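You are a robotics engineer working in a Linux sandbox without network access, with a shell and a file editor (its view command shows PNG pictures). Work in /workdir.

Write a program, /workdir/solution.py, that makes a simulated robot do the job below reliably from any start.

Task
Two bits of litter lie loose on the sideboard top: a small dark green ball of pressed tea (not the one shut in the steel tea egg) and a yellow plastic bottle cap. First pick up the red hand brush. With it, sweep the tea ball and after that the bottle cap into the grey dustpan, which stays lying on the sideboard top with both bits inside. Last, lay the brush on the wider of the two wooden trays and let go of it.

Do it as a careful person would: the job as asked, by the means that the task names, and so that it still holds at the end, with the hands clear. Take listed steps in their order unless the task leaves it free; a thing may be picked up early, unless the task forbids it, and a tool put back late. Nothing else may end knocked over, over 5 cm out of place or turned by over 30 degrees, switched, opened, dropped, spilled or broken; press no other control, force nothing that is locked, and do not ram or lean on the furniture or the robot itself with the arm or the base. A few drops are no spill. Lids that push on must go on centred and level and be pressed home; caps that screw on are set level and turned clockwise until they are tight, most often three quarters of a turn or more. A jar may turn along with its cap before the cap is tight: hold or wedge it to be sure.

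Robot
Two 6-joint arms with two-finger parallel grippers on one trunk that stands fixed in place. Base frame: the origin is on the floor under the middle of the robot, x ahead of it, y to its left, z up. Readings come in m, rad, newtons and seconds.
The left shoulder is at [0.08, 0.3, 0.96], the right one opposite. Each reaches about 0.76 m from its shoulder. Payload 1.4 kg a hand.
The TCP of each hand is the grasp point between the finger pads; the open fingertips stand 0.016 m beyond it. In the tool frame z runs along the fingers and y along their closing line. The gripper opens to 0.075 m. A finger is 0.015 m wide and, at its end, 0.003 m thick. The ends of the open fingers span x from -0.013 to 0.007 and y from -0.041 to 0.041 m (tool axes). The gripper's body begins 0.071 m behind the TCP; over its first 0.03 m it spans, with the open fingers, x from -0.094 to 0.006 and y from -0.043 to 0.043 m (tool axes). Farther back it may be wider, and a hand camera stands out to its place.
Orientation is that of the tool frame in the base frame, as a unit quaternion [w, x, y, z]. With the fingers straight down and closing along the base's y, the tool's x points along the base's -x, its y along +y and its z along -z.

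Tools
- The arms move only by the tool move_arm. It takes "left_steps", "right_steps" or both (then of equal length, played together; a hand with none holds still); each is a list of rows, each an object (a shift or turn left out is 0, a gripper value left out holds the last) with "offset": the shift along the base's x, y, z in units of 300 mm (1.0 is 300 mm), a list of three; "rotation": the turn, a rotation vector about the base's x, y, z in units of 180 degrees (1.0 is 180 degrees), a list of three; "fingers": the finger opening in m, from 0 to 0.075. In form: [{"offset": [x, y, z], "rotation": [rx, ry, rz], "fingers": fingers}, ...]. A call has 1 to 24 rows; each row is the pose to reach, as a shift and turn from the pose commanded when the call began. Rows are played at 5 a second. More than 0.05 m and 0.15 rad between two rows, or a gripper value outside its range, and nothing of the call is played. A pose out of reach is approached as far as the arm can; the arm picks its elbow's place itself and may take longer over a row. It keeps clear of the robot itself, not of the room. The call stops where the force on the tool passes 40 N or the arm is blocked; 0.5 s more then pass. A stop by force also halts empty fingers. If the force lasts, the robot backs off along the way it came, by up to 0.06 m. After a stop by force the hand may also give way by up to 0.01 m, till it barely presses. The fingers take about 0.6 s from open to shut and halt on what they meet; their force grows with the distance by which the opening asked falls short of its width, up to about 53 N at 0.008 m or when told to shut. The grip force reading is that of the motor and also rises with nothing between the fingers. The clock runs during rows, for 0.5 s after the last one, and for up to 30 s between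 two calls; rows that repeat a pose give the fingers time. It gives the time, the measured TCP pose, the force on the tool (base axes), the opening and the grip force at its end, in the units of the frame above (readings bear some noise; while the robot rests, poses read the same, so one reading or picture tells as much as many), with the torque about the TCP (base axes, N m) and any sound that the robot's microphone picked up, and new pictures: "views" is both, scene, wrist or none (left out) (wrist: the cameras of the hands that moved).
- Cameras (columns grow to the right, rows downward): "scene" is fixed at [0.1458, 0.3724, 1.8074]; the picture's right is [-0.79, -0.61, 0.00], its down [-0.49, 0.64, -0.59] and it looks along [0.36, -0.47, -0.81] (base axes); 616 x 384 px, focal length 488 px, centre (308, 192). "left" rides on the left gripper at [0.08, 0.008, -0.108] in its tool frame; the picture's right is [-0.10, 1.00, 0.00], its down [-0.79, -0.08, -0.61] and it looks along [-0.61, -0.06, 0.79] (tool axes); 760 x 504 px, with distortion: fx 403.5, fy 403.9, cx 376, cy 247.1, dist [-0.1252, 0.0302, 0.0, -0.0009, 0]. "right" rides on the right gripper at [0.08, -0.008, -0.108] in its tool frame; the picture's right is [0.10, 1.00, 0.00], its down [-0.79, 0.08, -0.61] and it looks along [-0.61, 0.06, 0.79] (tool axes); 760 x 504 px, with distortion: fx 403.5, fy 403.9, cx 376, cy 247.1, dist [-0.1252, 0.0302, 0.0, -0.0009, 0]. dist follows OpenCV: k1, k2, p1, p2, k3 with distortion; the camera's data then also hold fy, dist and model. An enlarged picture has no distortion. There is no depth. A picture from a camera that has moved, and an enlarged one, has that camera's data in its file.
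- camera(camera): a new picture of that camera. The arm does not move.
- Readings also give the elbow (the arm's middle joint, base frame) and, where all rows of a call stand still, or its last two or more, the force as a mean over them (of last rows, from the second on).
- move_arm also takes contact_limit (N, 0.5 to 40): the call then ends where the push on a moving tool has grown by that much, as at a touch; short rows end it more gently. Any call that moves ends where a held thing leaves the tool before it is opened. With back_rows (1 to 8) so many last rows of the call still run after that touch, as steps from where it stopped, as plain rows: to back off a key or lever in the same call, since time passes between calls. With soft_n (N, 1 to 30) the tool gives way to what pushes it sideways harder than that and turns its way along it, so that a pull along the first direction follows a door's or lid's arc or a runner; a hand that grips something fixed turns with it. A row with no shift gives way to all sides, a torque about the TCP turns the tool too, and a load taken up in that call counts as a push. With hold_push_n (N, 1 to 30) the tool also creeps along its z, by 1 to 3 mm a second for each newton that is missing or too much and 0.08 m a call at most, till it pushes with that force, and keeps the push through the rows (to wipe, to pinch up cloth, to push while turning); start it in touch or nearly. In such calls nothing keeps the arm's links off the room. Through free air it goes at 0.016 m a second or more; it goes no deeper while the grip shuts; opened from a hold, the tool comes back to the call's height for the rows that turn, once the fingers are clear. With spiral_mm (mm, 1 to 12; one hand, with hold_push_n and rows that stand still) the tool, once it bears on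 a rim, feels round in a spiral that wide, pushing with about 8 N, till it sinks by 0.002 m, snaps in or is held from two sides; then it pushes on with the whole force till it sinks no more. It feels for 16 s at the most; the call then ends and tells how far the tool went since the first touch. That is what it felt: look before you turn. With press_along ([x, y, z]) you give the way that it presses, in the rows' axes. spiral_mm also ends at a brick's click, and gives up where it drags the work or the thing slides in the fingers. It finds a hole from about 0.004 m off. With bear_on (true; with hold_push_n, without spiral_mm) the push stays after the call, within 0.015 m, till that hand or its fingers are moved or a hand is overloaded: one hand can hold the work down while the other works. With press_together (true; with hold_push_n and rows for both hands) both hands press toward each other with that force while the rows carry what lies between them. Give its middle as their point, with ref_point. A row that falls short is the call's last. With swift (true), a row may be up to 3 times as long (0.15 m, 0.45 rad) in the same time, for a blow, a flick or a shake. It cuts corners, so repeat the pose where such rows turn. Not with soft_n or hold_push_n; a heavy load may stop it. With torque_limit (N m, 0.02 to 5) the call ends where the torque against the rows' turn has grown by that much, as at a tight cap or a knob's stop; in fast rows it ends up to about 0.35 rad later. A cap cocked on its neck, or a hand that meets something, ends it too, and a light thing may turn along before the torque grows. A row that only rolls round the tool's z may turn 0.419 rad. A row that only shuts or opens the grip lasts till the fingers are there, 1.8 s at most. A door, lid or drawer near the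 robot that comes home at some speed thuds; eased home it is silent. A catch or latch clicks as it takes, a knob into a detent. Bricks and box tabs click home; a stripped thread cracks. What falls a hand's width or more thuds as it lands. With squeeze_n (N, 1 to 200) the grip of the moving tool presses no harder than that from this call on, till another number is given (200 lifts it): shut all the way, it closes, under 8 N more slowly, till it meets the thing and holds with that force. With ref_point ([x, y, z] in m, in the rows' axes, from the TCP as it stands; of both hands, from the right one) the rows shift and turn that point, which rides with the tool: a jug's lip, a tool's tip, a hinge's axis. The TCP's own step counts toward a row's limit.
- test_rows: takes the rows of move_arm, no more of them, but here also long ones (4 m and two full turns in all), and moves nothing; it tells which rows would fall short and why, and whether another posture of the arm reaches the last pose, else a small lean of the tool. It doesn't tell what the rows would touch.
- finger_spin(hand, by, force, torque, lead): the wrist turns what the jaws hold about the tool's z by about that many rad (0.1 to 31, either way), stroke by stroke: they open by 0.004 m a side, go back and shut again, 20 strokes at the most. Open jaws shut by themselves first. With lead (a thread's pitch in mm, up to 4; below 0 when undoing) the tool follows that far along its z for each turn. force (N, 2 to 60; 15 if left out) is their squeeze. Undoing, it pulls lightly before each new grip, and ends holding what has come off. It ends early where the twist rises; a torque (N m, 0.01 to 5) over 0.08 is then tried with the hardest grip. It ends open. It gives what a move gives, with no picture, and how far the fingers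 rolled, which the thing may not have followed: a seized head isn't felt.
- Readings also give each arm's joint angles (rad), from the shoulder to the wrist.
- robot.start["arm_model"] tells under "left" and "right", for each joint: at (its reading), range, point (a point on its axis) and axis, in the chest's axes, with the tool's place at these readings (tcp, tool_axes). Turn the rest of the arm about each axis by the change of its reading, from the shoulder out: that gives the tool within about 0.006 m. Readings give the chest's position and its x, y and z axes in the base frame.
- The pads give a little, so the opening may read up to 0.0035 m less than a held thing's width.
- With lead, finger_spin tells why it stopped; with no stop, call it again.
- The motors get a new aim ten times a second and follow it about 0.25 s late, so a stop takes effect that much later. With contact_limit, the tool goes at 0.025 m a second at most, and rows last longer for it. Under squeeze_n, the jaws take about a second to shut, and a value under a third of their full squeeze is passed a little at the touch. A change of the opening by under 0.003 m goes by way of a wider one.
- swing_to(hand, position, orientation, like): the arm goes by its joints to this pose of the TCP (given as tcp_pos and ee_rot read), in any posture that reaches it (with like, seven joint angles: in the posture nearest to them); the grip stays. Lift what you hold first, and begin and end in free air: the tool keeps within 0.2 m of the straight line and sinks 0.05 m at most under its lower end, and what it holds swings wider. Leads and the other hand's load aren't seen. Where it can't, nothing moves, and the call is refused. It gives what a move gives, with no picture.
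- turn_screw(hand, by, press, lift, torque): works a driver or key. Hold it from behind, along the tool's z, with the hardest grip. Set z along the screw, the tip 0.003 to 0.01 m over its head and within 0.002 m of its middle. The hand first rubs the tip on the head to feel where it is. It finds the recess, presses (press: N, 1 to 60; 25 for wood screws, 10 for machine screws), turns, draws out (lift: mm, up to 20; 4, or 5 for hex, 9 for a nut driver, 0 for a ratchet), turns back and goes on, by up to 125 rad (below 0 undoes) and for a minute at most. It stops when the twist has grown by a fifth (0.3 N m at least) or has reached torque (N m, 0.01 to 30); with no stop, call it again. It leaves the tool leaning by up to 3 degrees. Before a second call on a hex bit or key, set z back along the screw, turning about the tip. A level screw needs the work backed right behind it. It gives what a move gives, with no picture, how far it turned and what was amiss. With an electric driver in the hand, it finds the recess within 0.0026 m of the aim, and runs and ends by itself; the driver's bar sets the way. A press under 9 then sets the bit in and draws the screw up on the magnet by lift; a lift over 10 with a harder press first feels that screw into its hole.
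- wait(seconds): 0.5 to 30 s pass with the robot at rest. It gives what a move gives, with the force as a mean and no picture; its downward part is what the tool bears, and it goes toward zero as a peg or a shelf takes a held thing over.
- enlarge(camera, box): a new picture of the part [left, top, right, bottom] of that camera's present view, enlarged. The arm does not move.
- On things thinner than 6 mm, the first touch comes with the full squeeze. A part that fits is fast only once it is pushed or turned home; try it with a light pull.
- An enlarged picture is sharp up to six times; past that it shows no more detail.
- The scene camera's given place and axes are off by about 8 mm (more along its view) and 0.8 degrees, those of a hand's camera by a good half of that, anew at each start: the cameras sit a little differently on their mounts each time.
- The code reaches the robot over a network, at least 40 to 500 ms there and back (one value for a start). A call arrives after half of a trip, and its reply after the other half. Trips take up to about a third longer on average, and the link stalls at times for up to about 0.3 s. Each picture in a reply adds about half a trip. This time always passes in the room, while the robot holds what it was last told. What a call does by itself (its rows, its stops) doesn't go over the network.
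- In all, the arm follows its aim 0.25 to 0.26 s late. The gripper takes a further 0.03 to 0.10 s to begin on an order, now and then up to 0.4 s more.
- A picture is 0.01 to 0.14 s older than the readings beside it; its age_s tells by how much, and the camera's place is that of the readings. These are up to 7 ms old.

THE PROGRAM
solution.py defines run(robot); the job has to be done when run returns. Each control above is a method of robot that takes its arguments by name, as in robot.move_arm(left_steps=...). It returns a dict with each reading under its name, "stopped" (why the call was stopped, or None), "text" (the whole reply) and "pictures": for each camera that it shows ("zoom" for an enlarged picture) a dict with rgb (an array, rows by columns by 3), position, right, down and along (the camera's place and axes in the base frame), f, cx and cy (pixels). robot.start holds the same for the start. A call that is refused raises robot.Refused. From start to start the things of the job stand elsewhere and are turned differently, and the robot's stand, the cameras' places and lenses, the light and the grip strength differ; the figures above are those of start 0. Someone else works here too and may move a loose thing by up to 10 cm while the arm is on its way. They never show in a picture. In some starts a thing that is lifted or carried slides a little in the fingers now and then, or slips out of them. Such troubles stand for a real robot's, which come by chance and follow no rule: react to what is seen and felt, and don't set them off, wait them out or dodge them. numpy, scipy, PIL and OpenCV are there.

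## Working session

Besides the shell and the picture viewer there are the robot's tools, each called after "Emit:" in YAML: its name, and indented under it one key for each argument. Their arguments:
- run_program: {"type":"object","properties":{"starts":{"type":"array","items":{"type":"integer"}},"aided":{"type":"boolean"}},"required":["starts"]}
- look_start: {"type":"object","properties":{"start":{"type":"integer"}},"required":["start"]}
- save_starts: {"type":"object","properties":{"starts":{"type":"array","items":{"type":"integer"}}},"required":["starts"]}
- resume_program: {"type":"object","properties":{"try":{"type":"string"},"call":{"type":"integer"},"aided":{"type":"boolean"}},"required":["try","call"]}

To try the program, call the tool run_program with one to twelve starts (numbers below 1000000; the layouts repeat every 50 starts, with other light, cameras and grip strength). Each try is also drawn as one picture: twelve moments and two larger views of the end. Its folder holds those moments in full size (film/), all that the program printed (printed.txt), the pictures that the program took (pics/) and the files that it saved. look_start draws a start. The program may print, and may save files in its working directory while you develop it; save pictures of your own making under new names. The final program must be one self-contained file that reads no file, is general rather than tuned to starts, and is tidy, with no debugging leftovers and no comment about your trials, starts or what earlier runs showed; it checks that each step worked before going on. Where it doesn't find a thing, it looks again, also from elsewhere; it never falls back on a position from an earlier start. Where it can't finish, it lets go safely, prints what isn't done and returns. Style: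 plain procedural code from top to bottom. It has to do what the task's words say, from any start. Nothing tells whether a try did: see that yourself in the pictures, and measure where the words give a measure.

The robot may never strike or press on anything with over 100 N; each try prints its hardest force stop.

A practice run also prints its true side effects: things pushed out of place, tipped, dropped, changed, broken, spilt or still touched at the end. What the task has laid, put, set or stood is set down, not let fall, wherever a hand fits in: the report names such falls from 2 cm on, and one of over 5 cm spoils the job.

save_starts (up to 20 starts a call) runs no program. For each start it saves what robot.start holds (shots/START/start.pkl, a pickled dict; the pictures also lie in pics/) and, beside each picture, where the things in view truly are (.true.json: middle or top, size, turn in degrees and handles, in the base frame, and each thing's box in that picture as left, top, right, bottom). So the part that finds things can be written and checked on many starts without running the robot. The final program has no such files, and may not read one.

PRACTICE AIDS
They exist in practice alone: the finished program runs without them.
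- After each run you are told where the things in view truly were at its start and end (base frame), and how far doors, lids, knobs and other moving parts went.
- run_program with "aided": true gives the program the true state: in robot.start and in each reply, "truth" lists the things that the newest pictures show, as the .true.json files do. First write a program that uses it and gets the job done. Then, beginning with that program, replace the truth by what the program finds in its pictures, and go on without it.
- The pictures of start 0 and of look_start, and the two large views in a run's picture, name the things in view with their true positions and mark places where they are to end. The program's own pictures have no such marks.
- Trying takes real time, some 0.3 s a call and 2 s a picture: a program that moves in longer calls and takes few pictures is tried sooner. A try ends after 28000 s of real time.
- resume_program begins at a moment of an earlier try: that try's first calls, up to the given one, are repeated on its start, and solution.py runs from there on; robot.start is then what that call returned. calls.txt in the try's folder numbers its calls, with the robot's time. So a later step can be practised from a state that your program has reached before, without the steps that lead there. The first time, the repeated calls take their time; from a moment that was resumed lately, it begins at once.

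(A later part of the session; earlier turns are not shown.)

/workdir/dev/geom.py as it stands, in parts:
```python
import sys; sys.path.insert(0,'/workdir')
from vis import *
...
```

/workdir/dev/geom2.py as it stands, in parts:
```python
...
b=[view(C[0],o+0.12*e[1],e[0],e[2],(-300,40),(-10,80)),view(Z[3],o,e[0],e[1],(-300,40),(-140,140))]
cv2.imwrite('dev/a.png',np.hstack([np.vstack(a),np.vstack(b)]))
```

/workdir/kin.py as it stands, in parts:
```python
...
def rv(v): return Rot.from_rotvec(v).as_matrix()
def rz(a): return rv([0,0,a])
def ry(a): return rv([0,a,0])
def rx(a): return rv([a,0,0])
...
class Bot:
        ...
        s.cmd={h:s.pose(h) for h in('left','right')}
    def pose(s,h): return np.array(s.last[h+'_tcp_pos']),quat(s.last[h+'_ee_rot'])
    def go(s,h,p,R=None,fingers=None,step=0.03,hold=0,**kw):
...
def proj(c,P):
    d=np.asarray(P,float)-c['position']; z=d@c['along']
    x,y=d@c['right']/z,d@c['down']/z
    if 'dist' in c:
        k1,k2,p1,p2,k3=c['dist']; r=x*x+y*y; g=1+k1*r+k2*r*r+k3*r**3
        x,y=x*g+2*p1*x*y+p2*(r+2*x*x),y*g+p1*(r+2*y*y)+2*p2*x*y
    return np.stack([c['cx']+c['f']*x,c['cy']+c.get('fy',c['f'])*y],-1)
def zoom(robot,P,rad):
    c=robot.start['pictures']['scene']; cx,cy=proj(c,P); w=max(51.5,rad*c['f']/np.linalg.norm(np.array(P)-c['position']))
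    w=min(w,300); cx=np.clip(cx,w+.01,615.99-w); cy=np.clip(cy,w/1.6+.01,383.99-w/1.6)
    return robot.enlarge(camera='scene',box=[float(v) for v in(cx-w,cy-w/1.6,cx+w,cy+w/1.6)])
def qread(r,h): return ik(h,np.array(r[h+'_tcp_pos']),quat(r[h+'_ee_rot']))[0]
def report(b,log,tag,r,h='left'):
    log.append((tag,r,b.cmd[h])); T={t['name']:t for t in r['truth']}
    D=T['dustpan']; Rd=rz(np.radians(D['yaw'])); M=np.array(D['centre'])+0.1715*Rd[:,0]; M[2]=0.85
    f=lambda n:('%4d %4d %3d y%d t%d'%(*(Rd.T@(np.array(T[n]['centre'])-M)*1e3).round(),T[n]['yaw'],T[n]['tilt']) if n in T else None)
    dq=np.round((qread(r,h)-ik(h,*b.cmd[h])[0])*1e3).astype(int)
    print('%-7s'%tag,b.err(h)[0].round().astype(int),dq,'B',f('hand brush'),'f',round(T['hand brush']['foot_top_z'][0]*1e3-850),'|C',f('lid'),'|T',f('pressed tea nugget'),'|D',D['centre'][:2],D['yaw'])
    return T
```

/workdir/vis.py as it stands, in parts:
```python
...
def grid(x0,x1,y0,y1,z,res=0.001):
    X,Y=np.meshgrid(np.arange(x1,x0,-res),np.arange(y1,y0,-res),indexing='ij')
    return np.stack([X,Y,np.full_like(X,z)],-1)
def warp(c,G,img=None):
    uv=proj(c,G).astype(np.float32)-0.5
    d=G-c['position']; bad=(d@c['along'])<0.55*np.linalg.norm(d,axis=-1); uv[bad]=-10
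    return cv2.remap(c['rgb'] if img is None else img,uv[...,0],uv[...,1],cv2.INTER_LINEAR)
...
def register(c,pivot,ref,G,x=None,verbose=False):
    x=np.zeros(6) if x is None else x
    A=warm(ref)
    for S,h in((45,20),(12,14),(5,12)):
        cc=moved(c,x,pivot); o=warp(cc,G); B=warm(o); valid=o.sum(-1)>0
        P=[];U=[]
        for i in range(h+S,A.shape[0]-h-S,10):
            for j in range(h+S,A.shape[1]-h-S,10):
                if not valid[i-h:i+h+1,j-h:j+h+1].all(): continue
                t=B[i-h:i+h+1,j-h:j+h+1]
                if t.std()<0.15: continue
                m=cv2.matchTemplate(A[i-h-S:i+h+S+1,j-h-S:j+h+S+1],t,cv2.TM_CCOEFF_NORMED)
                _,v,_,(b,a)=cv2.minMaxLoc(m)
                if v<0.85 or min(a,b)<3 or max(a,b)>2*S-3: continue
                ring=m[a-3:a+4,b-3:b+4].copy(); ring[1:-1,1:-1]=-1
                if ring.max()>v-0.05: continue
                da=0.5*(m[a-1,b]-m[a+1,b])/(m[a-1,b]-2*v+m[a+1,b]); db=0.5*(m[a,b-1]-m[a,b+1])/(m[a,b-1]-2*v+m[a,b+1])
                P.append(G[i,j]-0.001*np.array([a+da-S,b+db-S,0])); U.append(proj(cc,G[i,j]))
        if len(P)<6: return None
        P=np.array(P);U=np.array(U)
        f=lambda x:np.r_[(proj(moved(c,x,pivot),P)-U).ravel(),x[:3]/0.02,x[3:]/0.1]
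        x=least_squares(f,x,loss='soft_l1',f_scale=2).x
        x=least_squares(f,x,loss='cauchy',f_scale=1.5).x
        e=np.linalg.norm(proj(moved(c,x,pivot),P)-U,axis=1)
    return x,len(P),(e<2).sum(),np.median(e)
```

```bash
cd /workdir; sed -i 's/return x,len(P),(e<2).sum(),np.median(e)/return x,len(P),(e<2).sum(),np.median(e),P[e<2],U[e<2]/' vis.py; cat > dev/reg2.py <<'E'
import sys; sys.path.insert(0,'/workdir')
from vis import *
import pickle,warnings; warnings.simplefilter('ignore')
out={}
for d in ['010_start56','011_start4','011_start18','011_start51','011_start122']:
    L=pickle.load(open(f'runs/{d}/log.pkl','rb'))
    G=grid(0.27,0.82,-0.65,0.5,0.85)
    ref=warp(L[0]['pictures']['scene'],G)
    for k in(4,2,3,1):
        o=warp(L[k]['pictures']['zoom'],G); m=cv2.erode((o.sum(-1)>0).astype(np.uint8),np.ones((5,5)))>0; ref[m]=o[m]
    cv2.imwrite(f'dev/ref{d}.png',ref[...,::-1])
    V=[]
    for r in L[5:]:
        for h,c in r['pictures'].items():
            p=np.array(r[h+'_tcp_pos']); o=register(c,p,ref,G)
            V.append((h,r,o))
    print(d,[(o[2] if o else None) for h,r,o in V].__repr__().replace('np.int64',''))
    out[d]=(L[:5],V)
pickle.dump(out,open('dev/reg2.pkl','wb'))
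E
python3 dev/reg2.py; cat > dev/fit.py <<'E'
import sys; sys.path.insert(0,'/workdir')
from vis import *
import pickle
np.set_printoptions(suppress=True,precision=1,linewidth=170)
D=pickle.load(open('dev/reg2.pkl','rb'))
def chain(h,q,dl=np.zeros(4)):
    p=np.array([0.06,0.3 if h=='left' else -0.3,0.96]); R=rz(q[0]); P=[p];A=[R[:,2]]
    p=p+R@[0.02,0,0]; P.append(p);A.append(R[:,1])
    p=p+R@ry(q[1])@[0,0,0.264+dl[0]]; P.append(p);A.append(R[:,1])
    p=p+R@ry(q[1]+q[2]-0.2405)@[0,0,0.2522+dl[1]]; P.append(p);A.append(R[:,1])
    R=R@ry(q[1]+q[2]+q[3]); p=p+R@[0,0,0.074+dl[2]]; P.append(p);A.append(-R[:,0])
    R=R@rx(-q[4]); P.append(p);A.append(R[:,2]); R=R@rz(q[5])
    return p+R@[0.044,0,0.1665+dl[3]],R,np.array(P),np.array(A)
def grav(h,q):
    t,R,P,A=chain(h,q); tau=np.zeros(6)
    for k,(m,c) in enumerate([(1.4,(P[1]+P[2])/2),(1.0,(P[2]+P[3])/2),(0.45,P[4]),(0.4,P[4]+R@[0,0,.03]),(0.65,P[4]+R@[0.01,0,0.085])]):
        for j in range(k+2): tau[j]+=np.cross(c-P[j],[0,0,-9.8*m])@A[j]
    return tau
if __name__=='__main__':
  for d,(L,V) in D.items():
    V=[v for v in V if v[2] and v[2][2]>25]
    sc=L[0]['pictures']['scene']
    data=[]
    for h,r,o in V:
        c=r['pictures'][h]; q=qread(r,h); p,R=chain(h,q)[:2]
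        k=np.linspace(0,len(o[4])-1,25).astype(int)
        data.append((h,q,grav(h,q),c,R.T@(c['position']-p),R.T@np.c_[c['right'],c['down'],c['along']],o[4][k]-sc['position'],o[5][k]))
    for name,(sf,sb,sl,sbase) in dict(off=(0,0,0,0),flex=(1,0,0,0),back=(1,1,0,0),all=(1,1,1,1)).items():
        arm=np.r_[[.02]*3,[.05]*3,[.003]*3,[.005]*3,sf*np.array([0,.002,.002,.01,.01,.01]),sb*np.ones(6)*.01,sl*np.ones(4)*.003,sbase*np.r_[[.003]*3,[.01]*3],sl*0.01]
        sig=np.r_[[.006]*3,[.01]*3,arm,arm]; on=sig>0; n=len(arm)
        def full(z): x=np.zeros(len(sig)); x[on]=z*sig[on]; return x
        def res(z):
            x=full(z); out=[]
            for h,q,g,c,cp,cR,rays,U in data:
                a=x[6:6+n] if h=='left' else x[6+n:]
                p,R=chain(h,q+a[:6]+a[12:18]*g+a[18:24]*np.tanh(g/0.05),a[24:28])[:2]
                b0=np.array([0.06,0.3 if h=='left' else -0.3,0.9]); Rb=rv(a[31:34]); p=b0+a[28:31]+Rb@(p-b0); R=Rb@R
                M=R@rv(a[9:12])@cR; cc=dict(c,position=p+R@(cp+a[6:9]),right=M[:,0],down=M[:,1],along=M[:,2],f=c['f']*(1+a[34]),fy=c['fy']*(1+a[34]))
                o=sc['position']+x[:3]; dd=rays@rv(x[3:6]).T; P=o+dd*(0.85-o[2])/dd[:,2:]
                out.append((proj(cc,P)-U).ravel()/3)
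            return np.r_[np.concatenate(out),z]
        s=least_squares(res,np.zeros(on.sum()),max_nfev=8); x=full(s.x); e=s.fun[:len(data)*50].reshape(-1,50)*3
        print(d,name,'rms',np.sqrt((e**2).mean(1)))
        if name in('off','all'):
          for a in (x[6:6+n],x[6+n:]): print('      dq',np.degrees(a[:6]),'cam',a[6:9]*1e3,np.degrees(a[9:12]),*(('flex',a[13:18]*1e3,'bl',a[22:24]*1e3,'len',a[24:28]*1e3,'f',round(a[34]*100,1)) if name=='all' else ()))
E
python3 dev/fit.py
```

```text
010_start56 [(244), (191), (236), (211), (141), (133), (180), (153), (119), (204), (126), (152), (141), (167), (123), (176), (171)]
011_start4 [(196), (156), (161), (101), (169), (202), (152), (125), (155), (159), (133), (184), (149), (125), (124), (145), (150)]
011_start18 [None, (5), (120), (90), (80), (94), None, (23), (117), (102), (70), (100), (52), (63), (58), (81), (77)]
011_start51 [(243), (170), (222), (151), (121), (120), (163), (159), (117), (191), (159), (153), (115), (151), (138), (164), (105)]
011_start122 [(195), (157), (167), (131), (159), (170), (133), (152), (129), (200), (139), (181), (163), (160), (122), (131), (138)]
010_start56 off rms [1.2 0.8 0.8 0.9 1.2 1.  0.5 0.8 1.1 0.4 0.8 0.6 0.8 1.4 0.7 1.  1.6]
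      dq [-0.4  0.4  0.2  1.2  1.1 -0.7] cam [-4.4 -0.9  1.7] [-0.8 -0.2  0. ]
      dq [ 0.3  0.3 -0.5  1.9 -0.9 -2.3] cam [ 5.9 -3.2 -1.7] [0.3 0.1 0. ]
010_start56 flex rms [1.3 0.7 0.7 0.9 1.  0.8 0.6 0.8 0.9 0.3 0.7 0.4 0.9 1.4 0.4 0.8 1.6]
010_start56 back rms [1.2 0.6 0.6 0.6 0.9 0.7 0.6 0.7 0.9 0.3 0.6 0.4 0.6 1.3 0.3 0.8 1.4]
010_start56 all rms [0.6 0.6 0.4 0.5 0.9 0.6 0.5 0.8 0.4 0.3 0.5 0.3 0.5 1.2 0.4 0.7 1. ]
      dq [-0.3  0.2  0.3  1.   1.  -0.7] cam [-4.2  0.2  2. ] [-0.5  0.1 -0. ] flex [ 0.   0.1  7.4  1.1 -0. ] bl [ 2.  -0.5] len [-0.8  1.2  0.3  2. ] f 0.5
      dq [ 0.1  0.4  0.2  1.2 -1.  -2.3] cam [ 4.3 -4.1 -1. ] [0.1 0.2 0.1] flex [0.6 0.1 1.7 4.8 0.5] bl [-2.8  9.9] len [ 0.3  0.9 -0.9 -1. ] f -0.1
011_start4 off rms [1.7 1.5 1.2 0.6 1.3 1.5 0.6 0.9 1.3 0.7 1.1 1.  0.9 1.7 1.1 0.9 1.1]
      dq [ 0.   0.6 -0.3 -0.4 -5.5  2.2] cam [ 5.2 -0.  -7.1] [-0.1 -0.5  0. ]
      dq [-1.6  0.8 -0.3  3.4 -1.8  4. ] cam [-2.1  0.4  4.6] [ 0.2 -0.4  0. ]
011_start4 flex rms [1.6 1.3 1.  0.5 1.2 1.1 0.7 1.  1.  0.8 0.8 0.7 0.8 1.6 0.6 0.8 1. ]
011_start4 back rms [1.6 1.3 1.  0.4 1.2 0.9 0.7 1.  0.9 0.7 0.7 0.6 0.7 1.5 0.6 0.9 0.7]
011_start4 all rms [0.6 1.1 0.7 0.4 1.1 0.6 0.6 1.1 0.6 0.4 0.5 0.5 0.5 1.  0.5 0.7 0.8]
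      dq [ 0.6  0.   0.1 -0.9 -5.6  2. ] cam [ 3.1 -0.4 -0.8] [ 0.  -0.2  0. ] flex [ 0.4  0.2  6.5  3.1 -0.2] bl [ 4.3 -3.9] len [-1.  -0.5 -1.  -0.8] f -0.3
      dq [-0.7  0.2  0.2  2.8 -1.6  4. ] cam [-1.7  0.4  2.6] [ 0.1 -0.4  0. ] flex [0.8 0.8 0.9 0.3 0.5] bl [0.  9.5] len [-1.9  0.8 -0.1  2.6] f 0.5
011_start18 off rms [0.8 0.9 1.2 1.  1.2 0.6 0.9 1.  1.  1.3 0.8 0.8 1.4]
      dq [-0.6  0.1  0.5  0.8 -1.1  0.4] cam [ 4.2 -2.  -6.7] [-0.1  0.1  0. ]
      dq [-1.4  0.4  0.   4.5 -0.2 -2.6] cam [1.8 4.3 6.2] [ 0.5  0.2 -0.1]
011_start18 flex rms [0.9 0.9 1.2 0.8 1.  0.6 0.8 0.9 1.  1.3 0.6 0.8 1.2]
011_start18 back rms [0.9 0.8 1.  0.7 1.  0.7 0.6 0.8 0.7 1.2 0.6 1.  0.8]
011_start18 all rms [0.8 0.7 0.8 0.6 0.7 0.5 0.5 0.5 0.5 1.  0.6 0.8 0.6]
      dq [-0.   0.   0.2  0.6 -1.1  0.4] cam [ 1.6 -0.9 -0.3] [0.2 0.3 0. ] flex [ 0.3  0.5  7.8  1.4 -0. ] bl [ 4.8 -0.8] len [-1.5 -1.2 -0.7 -0.3] f -0.5
      dq [-0.3  0.4  0.   4.4 -0.7 -2.1] cam [1.3 3.6 2.1] [ 0.3 -0.2 -0.1] flex [ 0.1  0.1  3.7 -0.1  0.4] bl [-6.9  6.8] len [-0.8  1.7 -0.3  2.1] f 0.3
011_start51 off rms [1.3 0.6 0.7 0.7 1.3 1.1 0.4 1.  1.1 0.9 1.  0.7 1.1 1.  0.9 0.8 1. ]
      dq [-0.4  0.   0.4  0.5 -1.   4.5] cam [-0.1 -0.3 -3.3] [-0.4  0.1  0.1]
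      dq [ 0.8  0.4 -0.6  2.4 -3.6 -2.7] cam [-1.2 -0.7  3.2] [ 0.4  0.  -0. ]
011_start51 flex rms [1.3 0.5 0.5 0.8 1.2 0.8 0.5 1.  1.1 0.9 0.9 0.6 1.1 1.  0.7 0.7 1. ]
011_start51 back rms [1.3 0.4 0.5 0.5 1.1 0.7 0.5 0.9 1.2 0.9 0.7 0.6 0.9 1.  0.5 0.9 0.7]
011_start51 all rms [0.7 0.3 0.4 0.4 1.  0.5 0.5 0.9 0.6 0.4 0.5 0.4 0.6 0.9 0.5 0.7 0.8]
      dq [-0.2  0.2  0.3  0.4 -1.2  4.5] cam [-0.4  0.6 -0.2] [-0.1  0.3  0. ] flex [-0.   0.3  4.  -2.2  0. ] bl [3.2 0.7] len [-0.5  0.3 -0.2 -0.2] f 0.2
      dq [ 0.6  0.4  0.1  1.8 -3.8 -2.7] cam [-1.1 -1.6  0.8] [ 0.2 -0.   0. ] flex [0.8 0.2 2.3 0.9 0.5] bl [-2.1  9.1] len [ 0.2  1.2 -0.5  0.8] f 0.6
011_start122 off rms [1.2 1.1 0.8 0.7 1.2 1.3 0.5 0.9 1.2 0.5 1.  0.6 0.6 1.5 1.1 0.7 1.5]
      dq [-0.5  0.8 -0.1  1.8  0.2  2.4] cam [ 2.1 -2.9 -9.8] [-0.2 -0.4  0.1]
      dq [ 0.5  0.3 -0.1  2.1 -2.1  2.2] cam [ 4.5  1.7 -3.2] [ 0.1 -0.2 -0. ]
011_start122 flex rms [1.2 1.  0.6 0.7 1.  1.  0.6 0.9 0.8 0.5 0.6 0.5 0.6 1.4 0.6 0.5 1.3]
011_start122 back rms [1.1 0.9 0.5 0.5 1.  0.8 0.6 0.9 0.9 0.4 0.5 0.4 0.6 1.3 0.7 0.6 1. ]
011_start122 all rms [0.4 0.8 0.4 0.5 1.  0.6 0.5 0.9 0.5 0.3 0.4 0.4 0.5 1.1 0.7 0.6 0.9]
      dq [-0.4  0.   0.2  1.3  0.1  2.3] cam [ 0.9 -3.1 -2.2] [-0.2 -0.1  0.1] flex [ 0.6  0.3 10.2  5.7 -0.2] bl [ 3.6 -4.2] len [-0.9  0.5 -0.8 -2.2] f -0.0
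      dq [ 0.3  0.1  0.3  1.5 -2.   2.1] cam [ 3.2  1.  -0.6] [-0.1 -0.   0. ] flex [0.5 0.5 3.1 4.1 0.5] bl [-0.4  9.8] len [ 0.5  0.7 -1.  -0.6] f -0.1
```

```bash
cd /workdir
cat > dev/stiff.py <<'E'
import sys; sys.path[:0]=['/workdir','/workdir/dev']
from fit import *
np.set_printoptions(precision=2)
T=[];Q=[]
for d in ('006','007','009'):
    for tag,r,cmd in pickle.load(open(f'runs/{d}_start4/log.pkl','rb')):
        q=qread(r,'left'); t,R,P,A=chain('left',q); F=np.array(r['left_mean force']); M=np.array(r['left_torque'])
        tau=np.einsum('ij,ij->i',np.cross(t-P,F)+M,A); dq=q-ik('left',*cmd)[0]; T.append(tau);Q.append(dq)
T=np.array(T);Q=np.array(Q)
print('K',(T*Q).sum(0)/(Q*Q).sum(0),[round(np.corrcoef(T[:,j],Q[:,j])[0,1],2) for j in range(6)])
E
python3 dev/stiff.py; python3 - <<'E'
import cv2,numpy as np
ims=[cv2.resize(cv2.imread(f'/workdir/dev/ref{d}.png'),None,fx=.7,fy=.7,interpolation=cv2.INTER_AREA) for d in ['011_start4','011_start18','011_start51','011_start122']]
cv2.imwrite('/workdir/dev/a.jpg',np.vstack([np.hstack(ims[:2]),np.hstack(ims[2:])]))
E
```

```text
K [113.57   6.19 113.54 -17.4   15.12  22.71] [np.float64(0.95), np.float64(0.24), np.float64(0.69), np.float64(-0.29), np.float64(0.98), np.float64(0.76)]
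```

View /workdir/dev/a.jpg

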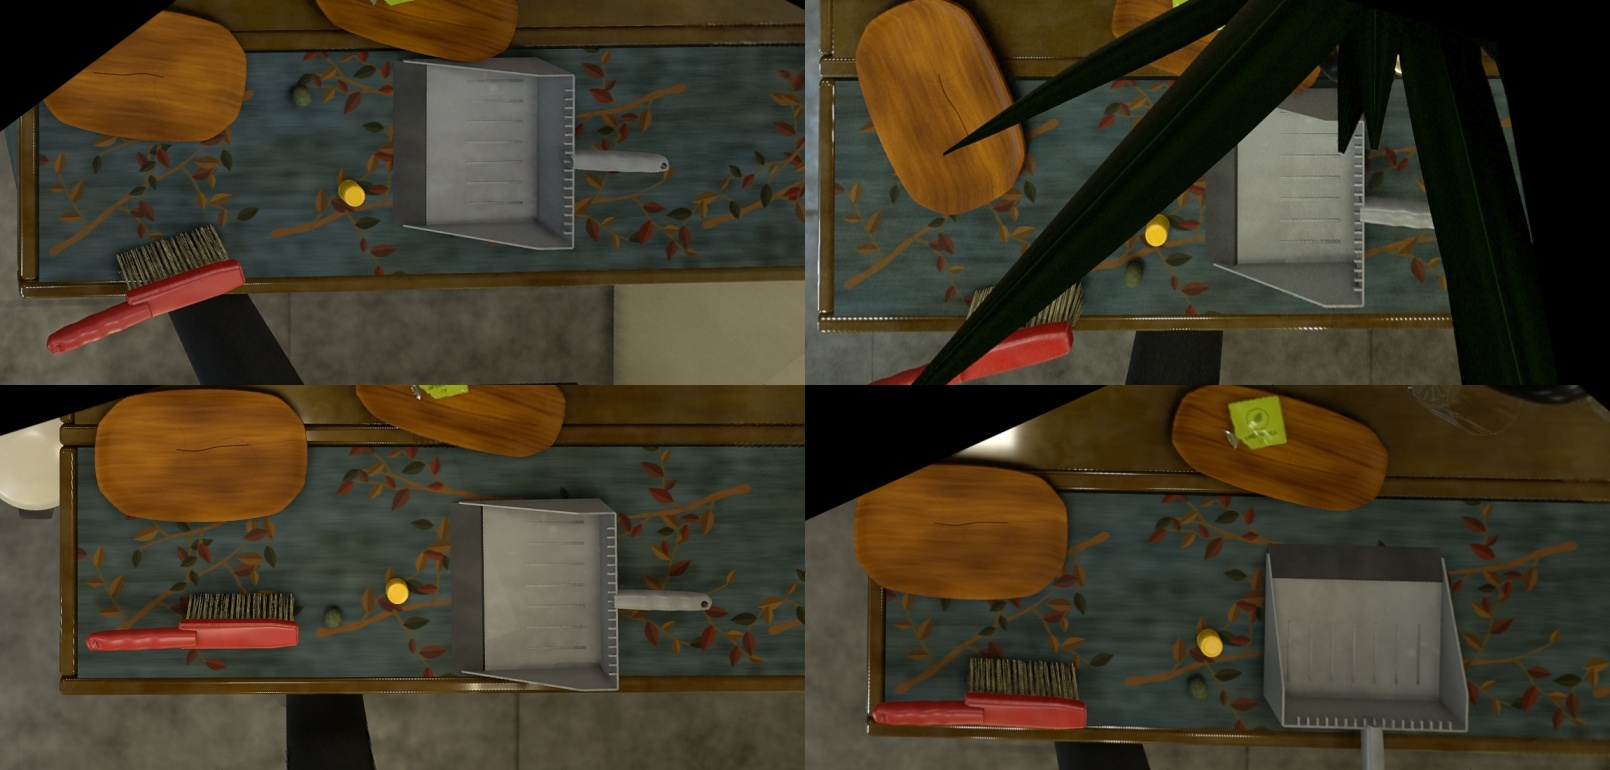

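```bash
cd /workdir; mkdir -p src
cat > src/a_head.py <<'E'
"""Sweep the tea ball, then the bottle cap, into the dustpan; lay the brush on the wide tray.

The left hand works the brush while the right hand steadies the dustpan by its back wall.
The arms' readings are off, so arms and cameras are first calibrated against each other on
the leaf pattern of the sideboard top. Poses are 4 x 4 matrices in the base frame; a "place"
is (x, y, yaw) on the sideboard top. Lengths are in metres, angles in radians.
"""
import cv2
import numpy as np
from scipy.optimize import least_squares
from scipy.spatial.transform import Rotation

TOP = 0.85                      # height of the sideboard top

# The arms.
SIDE = {"left": 1, "right": -1}
UPPER_ARM, FOREARM, WRIST, ELBOW_BEND = 0.264, 0.2522, 0.074, 0.2405
WRIST_TO_TCP = np.array([0.044, 0, 0.1665])
JOINT_LOW = np.array([-2.5, -1.5, 0.36, -1.52, -1.52, -2.04])
JOINT_HIGH = np.array([2.5, 2.0, 3.0, 1.52, 1.52, 2.04])
STIFFNESS = np.array([100, 100, 100, 13, 13, 13])               # N m / rad
FRICTION_LAG = np.array([0.004, 0.011, 0.011, 0.018, 0.006, 0.003])
SAG = np.array([0, 0.0006, 0.0003, 0.004, 0.003, 0])            # rad / N m, unseen by the motors
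HAND_WEIGHT = 15.0

# Expected size of the errors: the scene camera's mount, then for each arm its joint offsets,
# the mount of its foot and the mount of its camera.
ARM_ERRORS = np.repeat([0.012, 0.05, 0.002, 0.003, 0.003, 0.005], 3)
ERRORS = np.r_[np.repeat([0.006, 0.01], 3), ARM_ERRORS, ARM_ERRORS]
ARM_PART = {"left": slice(6, 24), "right": slice(24, 42)}
E
cat > src/b_geom.py <<'E'


class Trouble(Exception):
    """A step cannot be done."""


class Interrupted(Exception):
    """A move was stopped on its way."""


# ---------------------------------------------------------------- poses and arm geometry

def pose(shift=(0, 0, 0), turn=(0, 0, 0)):
    matrix = np.eye(4)
    matrix[:3, :3] = cv2.Rodrigues(np.array(turn, float))[0]
    matrix[:3, 3] = shift
    return matrix


def turn_of(matrix):
    return Rotation.from_matrix(matrix[:3, :3]).as_rotvec()


def on_top(place, height=0.0):
    """The pose of a place, or the poses of an array of places."""
    x, y, yaw = np.moveaxis(np.asarray(place, float), -1, 0)
    matrix = np.zeros(x.shape + (4, 4)) + np.eye(4)
    matrix[..., 0, 0] = matrix[..., 1, 1] = np.cos(yaw)
    matrix[..., 1, 0], matrix[..., 0, 1] = np.sin(yaw), -np.sin(yaw)
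    matrix[..., 0, 3], matrix[..., 1, 3], matrix[..., 2, 3] = x, y, TOP + height
    return matrix


def place_of(matrix):
    return np.array([matrix[0, 3], matrix[1, 3], np.arctan2(matrix[1, 0], matrix[0, 0])])


def apply(matrix, points):
    return np.atleast_2d(points) @ np.swapaxes(matrix[..., :3, :3], -1, -2) + matrix[..., None, :3, 3]


def seen_from(place, points):
    """Points (x, y) of the top in the axes of a place, or of each of an array of places."""
    place = np.asarray(place)[..., None, :]
    dx, dy = np.moveaxis(np.atleast_2d(points)[:, :2] - place[..., :2], -1, 0)
    cos, sin = np.cos(place[..., 2]), np.sin(place[..., 2])
    return cos * dx + sin * dy, cos * dy - sin * dx


def wrap(angle):
    return (angle + np.pi) % (2 * np.pi) - np.pi


def combinations(*values):
    return np.stack(np.meshgrid(*values, indexing="ij"), -1).reshape(-1, len(values))


def arm_frames(hand, joints):
    """The frames of the six joints and, last, of the TCP."""
    links = [([0.06, 0.3 * SIDE[hand], 0.96], [0, 0, joints[0]]),
             ([0.02, 0, 0], [0, joints[1], 0]),
             ([0, 0, UPPER_ARM], [0, joints[2] - ELBOW_BEND, 0]),
             ([0, 0, FOREARM], [0, joints[3] + ELBOW_BEND, 0]),
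             ([0, 0, WRIST], [-joints[4], 0, 0]),
             ([0, 0, 0], [0, 0, joints[5]]),
             (WRIST_TO_TCP, [0, 0, 0])]
    frames = [np.eye(4)]
    for shift, turn in links:
        frames.append(frames[-1] @ pose(shift, turn))
    return np.array(frames[1:])


def arm_joints(hand, tool):
    """The joint angles for a tool pose, or for an array of poses; out of reach the arm is straight."""
    wrist = tool[..., :3, 3] - tool[..., :3, :3] @ WRIST_TO_TCP - [0.06, 0.3 * SIDE[hand], 0.96]
    yaw = np.arctan2(wrist[..., 1], wrist[..., 0])
    cos, sin = np.cos(yaw)[..., None], np.sin(yaw)[..., None]
    outward = cos * tool[..., 0, :3] + sin * tool[..., 1, :3]
    sideways = cos * tool[..., 1, :3] - sin * tool[..., 0, :3]
    pitch = np.arctan2(outward[..., 2], tool[..., 2, 2]) % (2 * np.pi)
    ahead = np.hypot(wrist[..., 0], wrist[..., 1]) - 0.02 - WRIST * np.sin(pitch)
    above = wrist[..., 2] - WRIST * np.cos(pitch)
    stretch = (ahead ** 2 + above ** 2 - UPPER_ARM ** 2 - FOREARM ** 2) / (2 * UPPER_ARM * FOREARM)
    bend = np.arccos(np.clip(stretch, -1, 1))
    shoulder = np.arctan2(ahead, above) - np.arctan2(FOREARM * np.sin(bend), UPPER_ARM + FOREARM * np.cos(bend))
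    elbow = bend + ELBOW_BEND
    return np.stack([yaw, shoulder, elbow, pitch - shoulder - elbow, np.arcsin(np.clip(sideways[..., 2], -1, 1)),
                     np.arctan2(sideways[..., 0], sideways[..., 1])], -1)


def torques(frames, point, force):
    """The joint torques made by a force (base axes) at a point given in the tool frame."""
    axes = np.array([frame[:3, axis] for frame, axis in zip(frames, (2, 1, 1, 1, 0, 2))])
    axes[4] *= -1
    return np.sum(np.cross(apply(frames[-1], point) - frames[:6, :3, 3], force) * axes, 1)


def sag(hand, joints):
    return SAG * torques(arm_frames(hand, joints), [-0.04, 0, -0.115], [0, 0, -HAND_WEIGHT])


def read_pose(reply, hand):
    turn = Rotation.from_quat(np.roll(reply[hand + "_ee_rot"], -1)).as_rotvec()
    return pose(reply[hand + "_tcp_pos"], turn)


def true_tool(errors, hand, sagged_joints):
    arm = errors[ARM_PART[hand]]
    foot = np.array([0.06, 0.3 * SIDE[hand], 0.9])
    return pose(foot + arm[6:9], arm[9:12]) @ pose(-foot) @ arm_frames(hand, sagged_joints + arm[:6])[-1]


def joints_for(errors, hand, tool):
    """The joint readings at which the tool truly has this pose, sag aside."""
    arm = errors[ARM_PART[hand]]
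    foot = np.array([0.06, 0.3 * SIDE[hand], 0.9])
    return arm_joints(hand, pose(foot, -arm[9:12]) @ pose(-foot - arm[6:9]) @ tool) - arm[:6]


def joint_room(errors, hand, tool):
    """How far the joints stay from their ends at a pose; below zero it is out of reach."""
    joints = joints_for(errors, hand, tool)
    return np.minimum(joints - JOINT_LOW, JOINT_HIGH - joints).min(-1)


def hand_pose(point, yaw=0.0, tilt=0.0, lean=0.0):
    """Fingers down at a point, then tilted to point ahead, leant sideways and turned by yaw."""
    return pose(point, [0, 0, yaw]) @ pose(turn=[lean, 0, 0]) @ pose(turn=[0, np.pi - tilt, 0])


# ---------------------------------------------------------------- cameras and calibration

def make_view(reply, name, picture):
    """A picture with its lens and its camera's pose as read (of a hand camera: in the tool frame)."""
    camera = pose(picture["position"])
    axes = np.column_stack([picture["right"], picture["down"], picture["along"]])
    camera[:3, :3] = Rotation.from_matrix(axes).as_matrix()
    view = {"name": name, "rgb": picture["rgb"], "mount": camera,
            "dist": np.array(picture.get("dist", np.zeros(5)), float),
            "lens": np.array([[picture["f"], 0, picture["cx"] - 0.5],
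                              [0, picture.get("fy", picture["f"]), picture["cy"] - 0.5], [0, 0, 1]])}
    if name in SIDE:
        joints = arm_joints(name, read_pose(reply, name))
        view["mount"] = np.linalg.inv(arm_frames(name, joints)[-1]) @ camera
        view["joints"] = joints + sag(name, joints)
    return view


def true_camera(errors, view):
    if view["name"] == "scene":
        return view["mount"] @ pose(errors[:3], errors[3:6])
    arm = errors[ARM_PART[view["name"]]]
    return true_tool(errors, view["name"], view["joints"]) @ view["mount"] @ pose(arm[12:15], arm[15:18])


def project(view, camera, points):
    """The pixels of points; those far outside the field of view get a negative one."""
    local = (points - camera[:3, 3]) @ camera[:3, :3]
    flat = local[..., :2] / np.maximum(local[..., 2:], 1e-3)
    radius2 = np.sum(flat * flat, -1, keepdims=True)
    k1, k2, p1, p2, k3 = view["dist"]
    skew = np.array([p2, p1])
    flat = flat * (1 + radius2 * (k1 + radius2 * (k2 + radius2 * k3)) + 2 * (flat @ skew)[..., None]) + radius2 * skew
    return np.where(radius2 < 2.5, flat * np.diag(view["lens"])[:2] + view["lens"][:2, 2], -100)


def sample(view, image, points, outside=0.0):
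    """An image's values at a two-dimensional array of points."""
    pixels = project(view, view["camera"], points).astype(np.float32)
    return cv2.remap(image, pixels, None, cv2.INTER_LINEAR, borderValue=(outside,) * 3)


def top_grid(step, height=0.0, x=(0.3, 0.85), y=(-0.62, 0.46)):
    xs, ys = np.arange(*x, step), np.arange(*y, step)
    return combinations(xs, ys, [TOP + height]).reshape(len(xs), len(ys), 3)


def leaf_pattern(view, grid):
    """The top seen from above, as red over blue, in which the painted leaves stand out."""
    rgb = cv2.GaussianBlur(sample(view, view["rgb"].astype(np.float32), grid, np.nan), (0, 0), 1.0) + 6
    return np.log(rgb[..., 0] / rgb[..., 2])


def match_leaves(view, grid, mosaic, reach, half):
    """Points of the scene camera's mosaic and the pixels where a hand's picture shows the same."""
    pattern = leaf_pattern(view, grid)
    step, edge = grid[1, 0, 0] - grid[0, 0, 0], reach + half
    found, expected = [], []
    for i in range(edge, grid.shape[0] - edge, 12):
        for j in range(edge, grid.shape[1] - edge, 12):
            patch = pattern[i - half:i + half + 1, j - half:j + half + 1]
            if not patch.std() > 0.15:
                continue
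            fit = cv2.matchTemplate(mosaic[i - edge:i + edge + 1, j - edge:j + edge + 1], patch, cv2.TM_CCOEFF_NORMED)
            _, best, _, (b, a) = cv2.minMaxLoc(fit)
            if best < 0.85 or min(a, b) < 3 or max(a, b) > 2 * reach - 3:
                continue
            around = fit[a - 3:a + 4, b - 3:b + 4]
            if max(around[::6].max(), around[:, ::6].max()) > best - 0.05:
                continue
            before, after = around[[2, 3], [3, 2]], around[[4, 3], [3, 4]]
            peak = np.array([a, b]) - reach + 0.5 * (before - after) / (before + after - 2 * best - 1e-9)
            found.append(grid[i, j] + np.r_[peak * step, 0])
            expected.append(grid[i, j])
    return np.reshape(found, (-1, 3)), project(view, view["camera"], np.reshape(expected, (-1, 3)))


def register(view, grid, mosaic):
    """The matches between a hand's picture and the mosaic that agree on one camera pose, or None."""
    view = dict(view)
    for reach, half in ((50, 20), (12, 14), (5, 12)):
        points, pixels = match_leaves(view, grid, mosaic, reach, half)
        if len(points) < 8:
            return None

        def misfit(change):
            camera = view["camera"] @ pose(change[:3], change[3:])
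            return np.r_[(project(view, camera, points) - pixels).ravel(), change[:3] / 0.02, change[3:] / 0.1]

        fit = least_squares(misfit, np.zeros(6), loss="soft_l1", f_scale=2)
        fit = least_squares(misfit, fit.x, loss="cauchy", f_scale=1.5)
        view["camera"] = view["camera"] @ pose(fit.x[:3], fit.x[3:])
    good = np.flatnonzero(np.linalg.norm(fit.fun[:-6].reshape(-1, 2), axis=1) < 2)
    if len(good) < max(20, 0.7 * len(points)):
        return None
    good = good[np.linspace(0, len(good) - 1, 20).astype(int)]
    return points[good], pixels[good]


def fit_errors(errors, scene, matches):
    """The errors of arms and cameras under which all matched pictures agree on the top."""
    def misfit(scaled):
        eye = true_camera(scaled * ERRORS, scene)
        parts = [scaled]
        for view, points, pixels in matches:
            rays = apply(eye @ np.linalg.inv(scene["mount"]), points) - eye[:3, 3]
            on_plane = eye[:3, 3] + rays * (TOP - eye[2, 3]) / rays[:, 2:]
            parts.append((project(view, true_camera(scaled * ERRORS, view), on_plane) - pixels).ravel() / 3)
        return np.concatenate(parts)

    return least_squares(misfit, errors / ERRORS, loss="soft_l1", f_scale=3, max_nfev=12).x * ERRORS
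E
cat > dev/build.sh <<'E'
cd /workdir; cat src/*.py > core.py
E
sh dev/build.sh; cat > dev/cal.py <<'E'
import sys; sys.path.insert(0,'/workdir')
from core import *
import pickle,time
np.set_printoptions(suppress=True,precision=1,linewidth=170)
out={}
for d in ['010_start56','011_start4','011_start18','011_start51','011_start122']:
    L=pickle.load(open(f'runs/{d}/log.pkl','rb')); t=time.time()
    sv=[make_view(r,'scene',p) for r in L[:5] for p in r['pictures'].values()]
    hv=[make_view(r,h,p) for r in L[5:] for h,p in r['pictures'].items()]
    e=np.zeros(42); grid=top_grid(0.001); mos=np.zeros(grid.shape[:2],np.float32)
    for v in sv+hv: v['camera']=true_camera(e,v)
    for v in sorted(sv,key=lambda v:v['lens'][0,0]):
        p=leaf_pattern(v,grid); mos=np.where(np.isnan(p),mos,p)
    M=[]
    for v in hv:
        m=register(v,grid,mos); M.append((v,*m) if m else None)
    t1=time.time()
    e=fit_errors(e,sv[0],[m for m in M if m]); t2=time.time()
    e2=fit_errors(np.zeros(42),sv[0],[M[k] for k in (1,2,3,4,8,10,11,12,14) if M[k]])
    print(d,[int(m is not None) for m in M],round(t1-t,1),round(t2-t1,1))
    for h,T in(('left',hand_pose([.45,.2,.915],-1.57,.7)),('left',hand_pose([.45,-.1,.915],-.3,.7)),('right',hand_pose([.53,-.35,.89],0,.4))):
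        q=joints_for(e,h,T); print('   ',[( (true_tool(x,h,q)[:3,3]-T[:3,3])*1e3,np.degrees(turn_of(true_tool(x,h,q)@np.linalg.inv(T)))) for x in (e2,e*0)].__repr__().replace('array',''))
    for v in sv+hv: v['camera']=true_camera(e,v)
    T={}
    for r in L: T.update({t['name']:t for t in r.get('truth',[])})
    out[d]=(sv,hv,e,T)
pickle.dump(out,open('dev/cal.pkl','wb'))
rows=[]
for d,(sv,hv,e,T) in out.items():
    c=T['pressed tea nugget']['centre']; g=top_grid(0.0005,0.009,(c[0]-.03,c[0]+.0299),(c[1]-.03,c[1]+.0299))
    r=[sample(v,v['rgb'],g) for v in sv[:2]+hv[1:5]+hv[8:14]]
    for x in r: x[60,60]=255
    rows.append(np.hstack(r))
cv2.imwrite('dev/a.png',np.clip(np.vstack(rows)[...,::-1]*1.8,0,255))
E
python3 dev/cal.py
```

```text
010_start56 [1, 1, 1, 1, 1, 1, 1, 1, 1, 1, 1, 1, 1, 1, 1, 1, 1] 23.3 1.1
    [(([ 0.7,  0.7, -1.5]), ([-0.1, -0.2, -0.2])), (([6.1, 0.6, 1.9]), ([-1.4, -1.3, -0.2]))]
    [(([ 0.5,  0.3, -1.2]), ([ 0. ,  0. , -0.2])), (([ 3.6, -2. ,  2.9]), ([-1.3, -0. , -0.8]))]
    [(([ 0.8, -0. , -0.7]), ([-0. ,  0.1, -0.2])), (([ 5.7,  1.5, -2.3]), ([ 1.7, -1.3, -2. ]))]
011_start4 [1, 1, 1, 1, 1, 1, 1, 1, 1, 1, 1, 1, 1, 1, 1, 1, 1] 19.4 1.6
    [(([1.2, 0.6, 1.3]), ([-0.1,  0.1,  0.3])), (([-1.8, 10. , -7.1]), ([5.3, 2. , 1.4]))]
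    [(([2.4, 0.7, 2.2]), ([-0.3,  0.1,  0.3])), (([7.1, 7.5, 2.4]), ([ 2.1, -2.3,  4.2]))]
    [(([ 2.1, -1.6, -8.1]), ([-0.2,  0.1,  0.3])), (([11.4, 10.8,  2.4]), ([-0.2, -3.2,  5.5]))]
011_start18 [1, 1, 1, 1, 1, 1, 0, 1, 1, 1, 1, 1, 1, 1, 1, 1, 1] 18.6 1.8
    [(([1.1, 0.1, 0.2]), ([-0.1,  0.1,  0.2])), (([ 9.3,  3.2, -0.9]), ([ 0.8, -0.5,  0.8]))]
    [(([ 2. , -0. ,  0.3]), ([-0.1,  0.1,  0.2])), (([11.2, -0.5,  2.8]), ([-0.6, -1. ,  1.3]))]
    [(([ 0.8, -1.3, -5.1]), ([-0.1,  0. ,  0.1])), (([15.1,  5.3,  6. ]), ([ 0.5, -5. , -1.2]))]
011_start51 [1, 1, 1, 1, 1, 1, 1, 1, 1, 1, 1, 1, 1, 1, 1, 1, 1] 21.2 1.6
    [(([ 0.6,  1. , -0. ]), ([-0.2, -0.2, -0.1])), (([-0.2,  6.8, -2.1]), ([0.7, 2.7, 3.9]))]
    [(([0.3, 0.6, 0.8]), ([-0.3,  0.1, -0.1])), (([4.3, 1. , 2.3]), ([-3.1,  0.2,  4.4]))]
    [(([ 1.2, -1.2, -2.7]), ([-0. ,  0.1, -0. ])), (([ 7.9,  5. , -0.1]), ([ 4.4, -2.1, -1.6]))]
011_start122 [1, 1, 1, 1, 1, 1, 1, 1, 1, 1, 1, 1, 1, 1, 1, 1, 1] 21.5 1.3
    [(([ 0.3, -0.2,  1.6]), ([-0.2, -0.3, -0.1])), (([5.6, 2.1, 1.6]), ([-0.5, -0. ,  2.2]))]
    [(([-0.3, -0.4,  2.5]), ([-0.3, -0. , -0.2])), (([ 6.5, -3.8,  5.5]), ([-3. , -0.4,  2.1]))]
    [(([ 0.4, -1.4, -3.2]), ([ 0.1,  0.3, -0.2])), (([ 8.1, -0.1, -1.3]), ([ 1. , -1.8,  2.3]))][ WARN:0@116.155] global loadsave.cpp:1063 imwrite_ Unsupported depth image for selected encoder is fallbacked to CV_8U.
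```

View /workdir/dev/a.png

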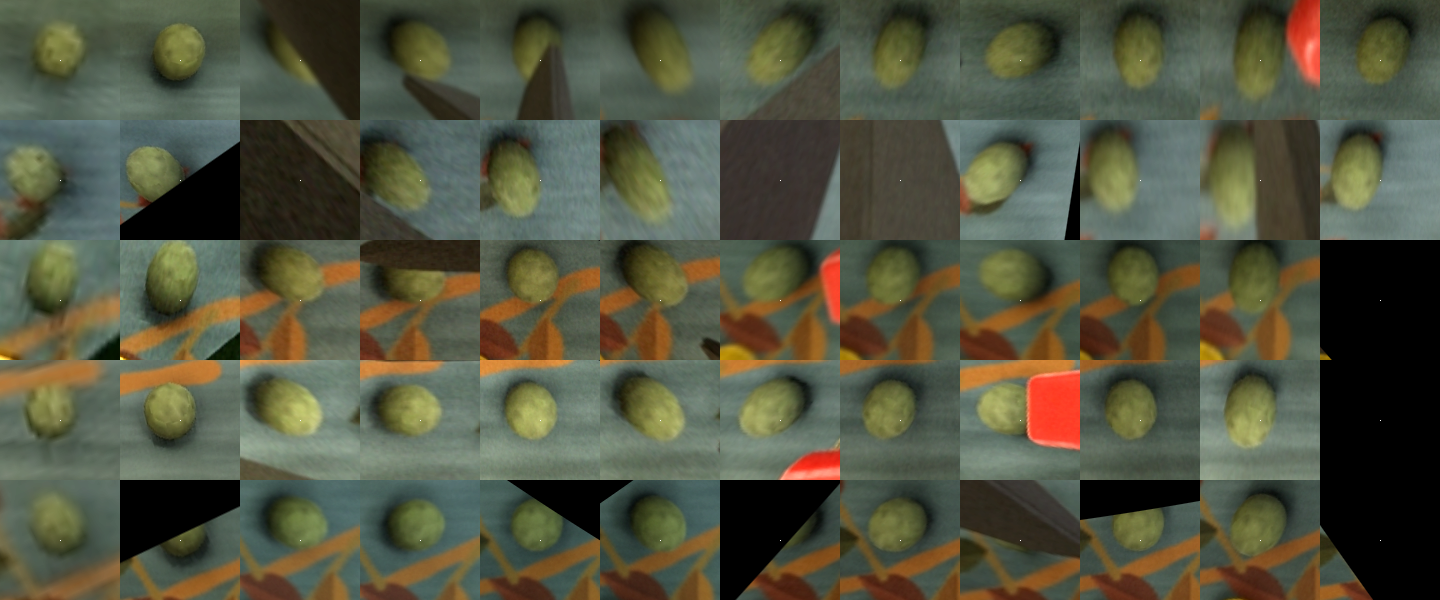

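```bash
cd /workdir; cat > dev/tips.py <<'E'
import sys; sys.path.insert(0,'/workdir')
from core import *
import pickle
D=pickle.load(open('dev/cal.pkl','rb'))
rows=[]
for d,(sv,hv,e,T) in D.items():
    r=[]
    for h in SIDE:
        V=[v for v in hv if v['name']==h]
        m=np.mean([v['rgb'] for v in V],0); m=np.clip(m*1.8,0,255).astype(np.uint8)[...,::-1].copy()
        P=np.array([[x,y*.0375,z] for y in(-1,1) for x,z in((0.007,.016),(0,0.016),(0,0),(0.006,-0.071))])
        a=e[ARM_PART[h]]
        for cam,col in((V[0]['mount'],(0,255,255)),(V[0]['mount']@pose(a[12:15],a[15:18]),(0,0,255))):
            for u in project(V[0],cam,P): cv2.circle(m,tuple(np.round(u).astype(int)),2,col,-1)
        r.append(m[170:470 if len(rows)<1 else 290,40:720])
    rows.append(np.hstack(r))
cv2.imwrite('dev/a.png',np.vstack(rows))
E
python3 dev/tips.py
```

```text
(no output)
```

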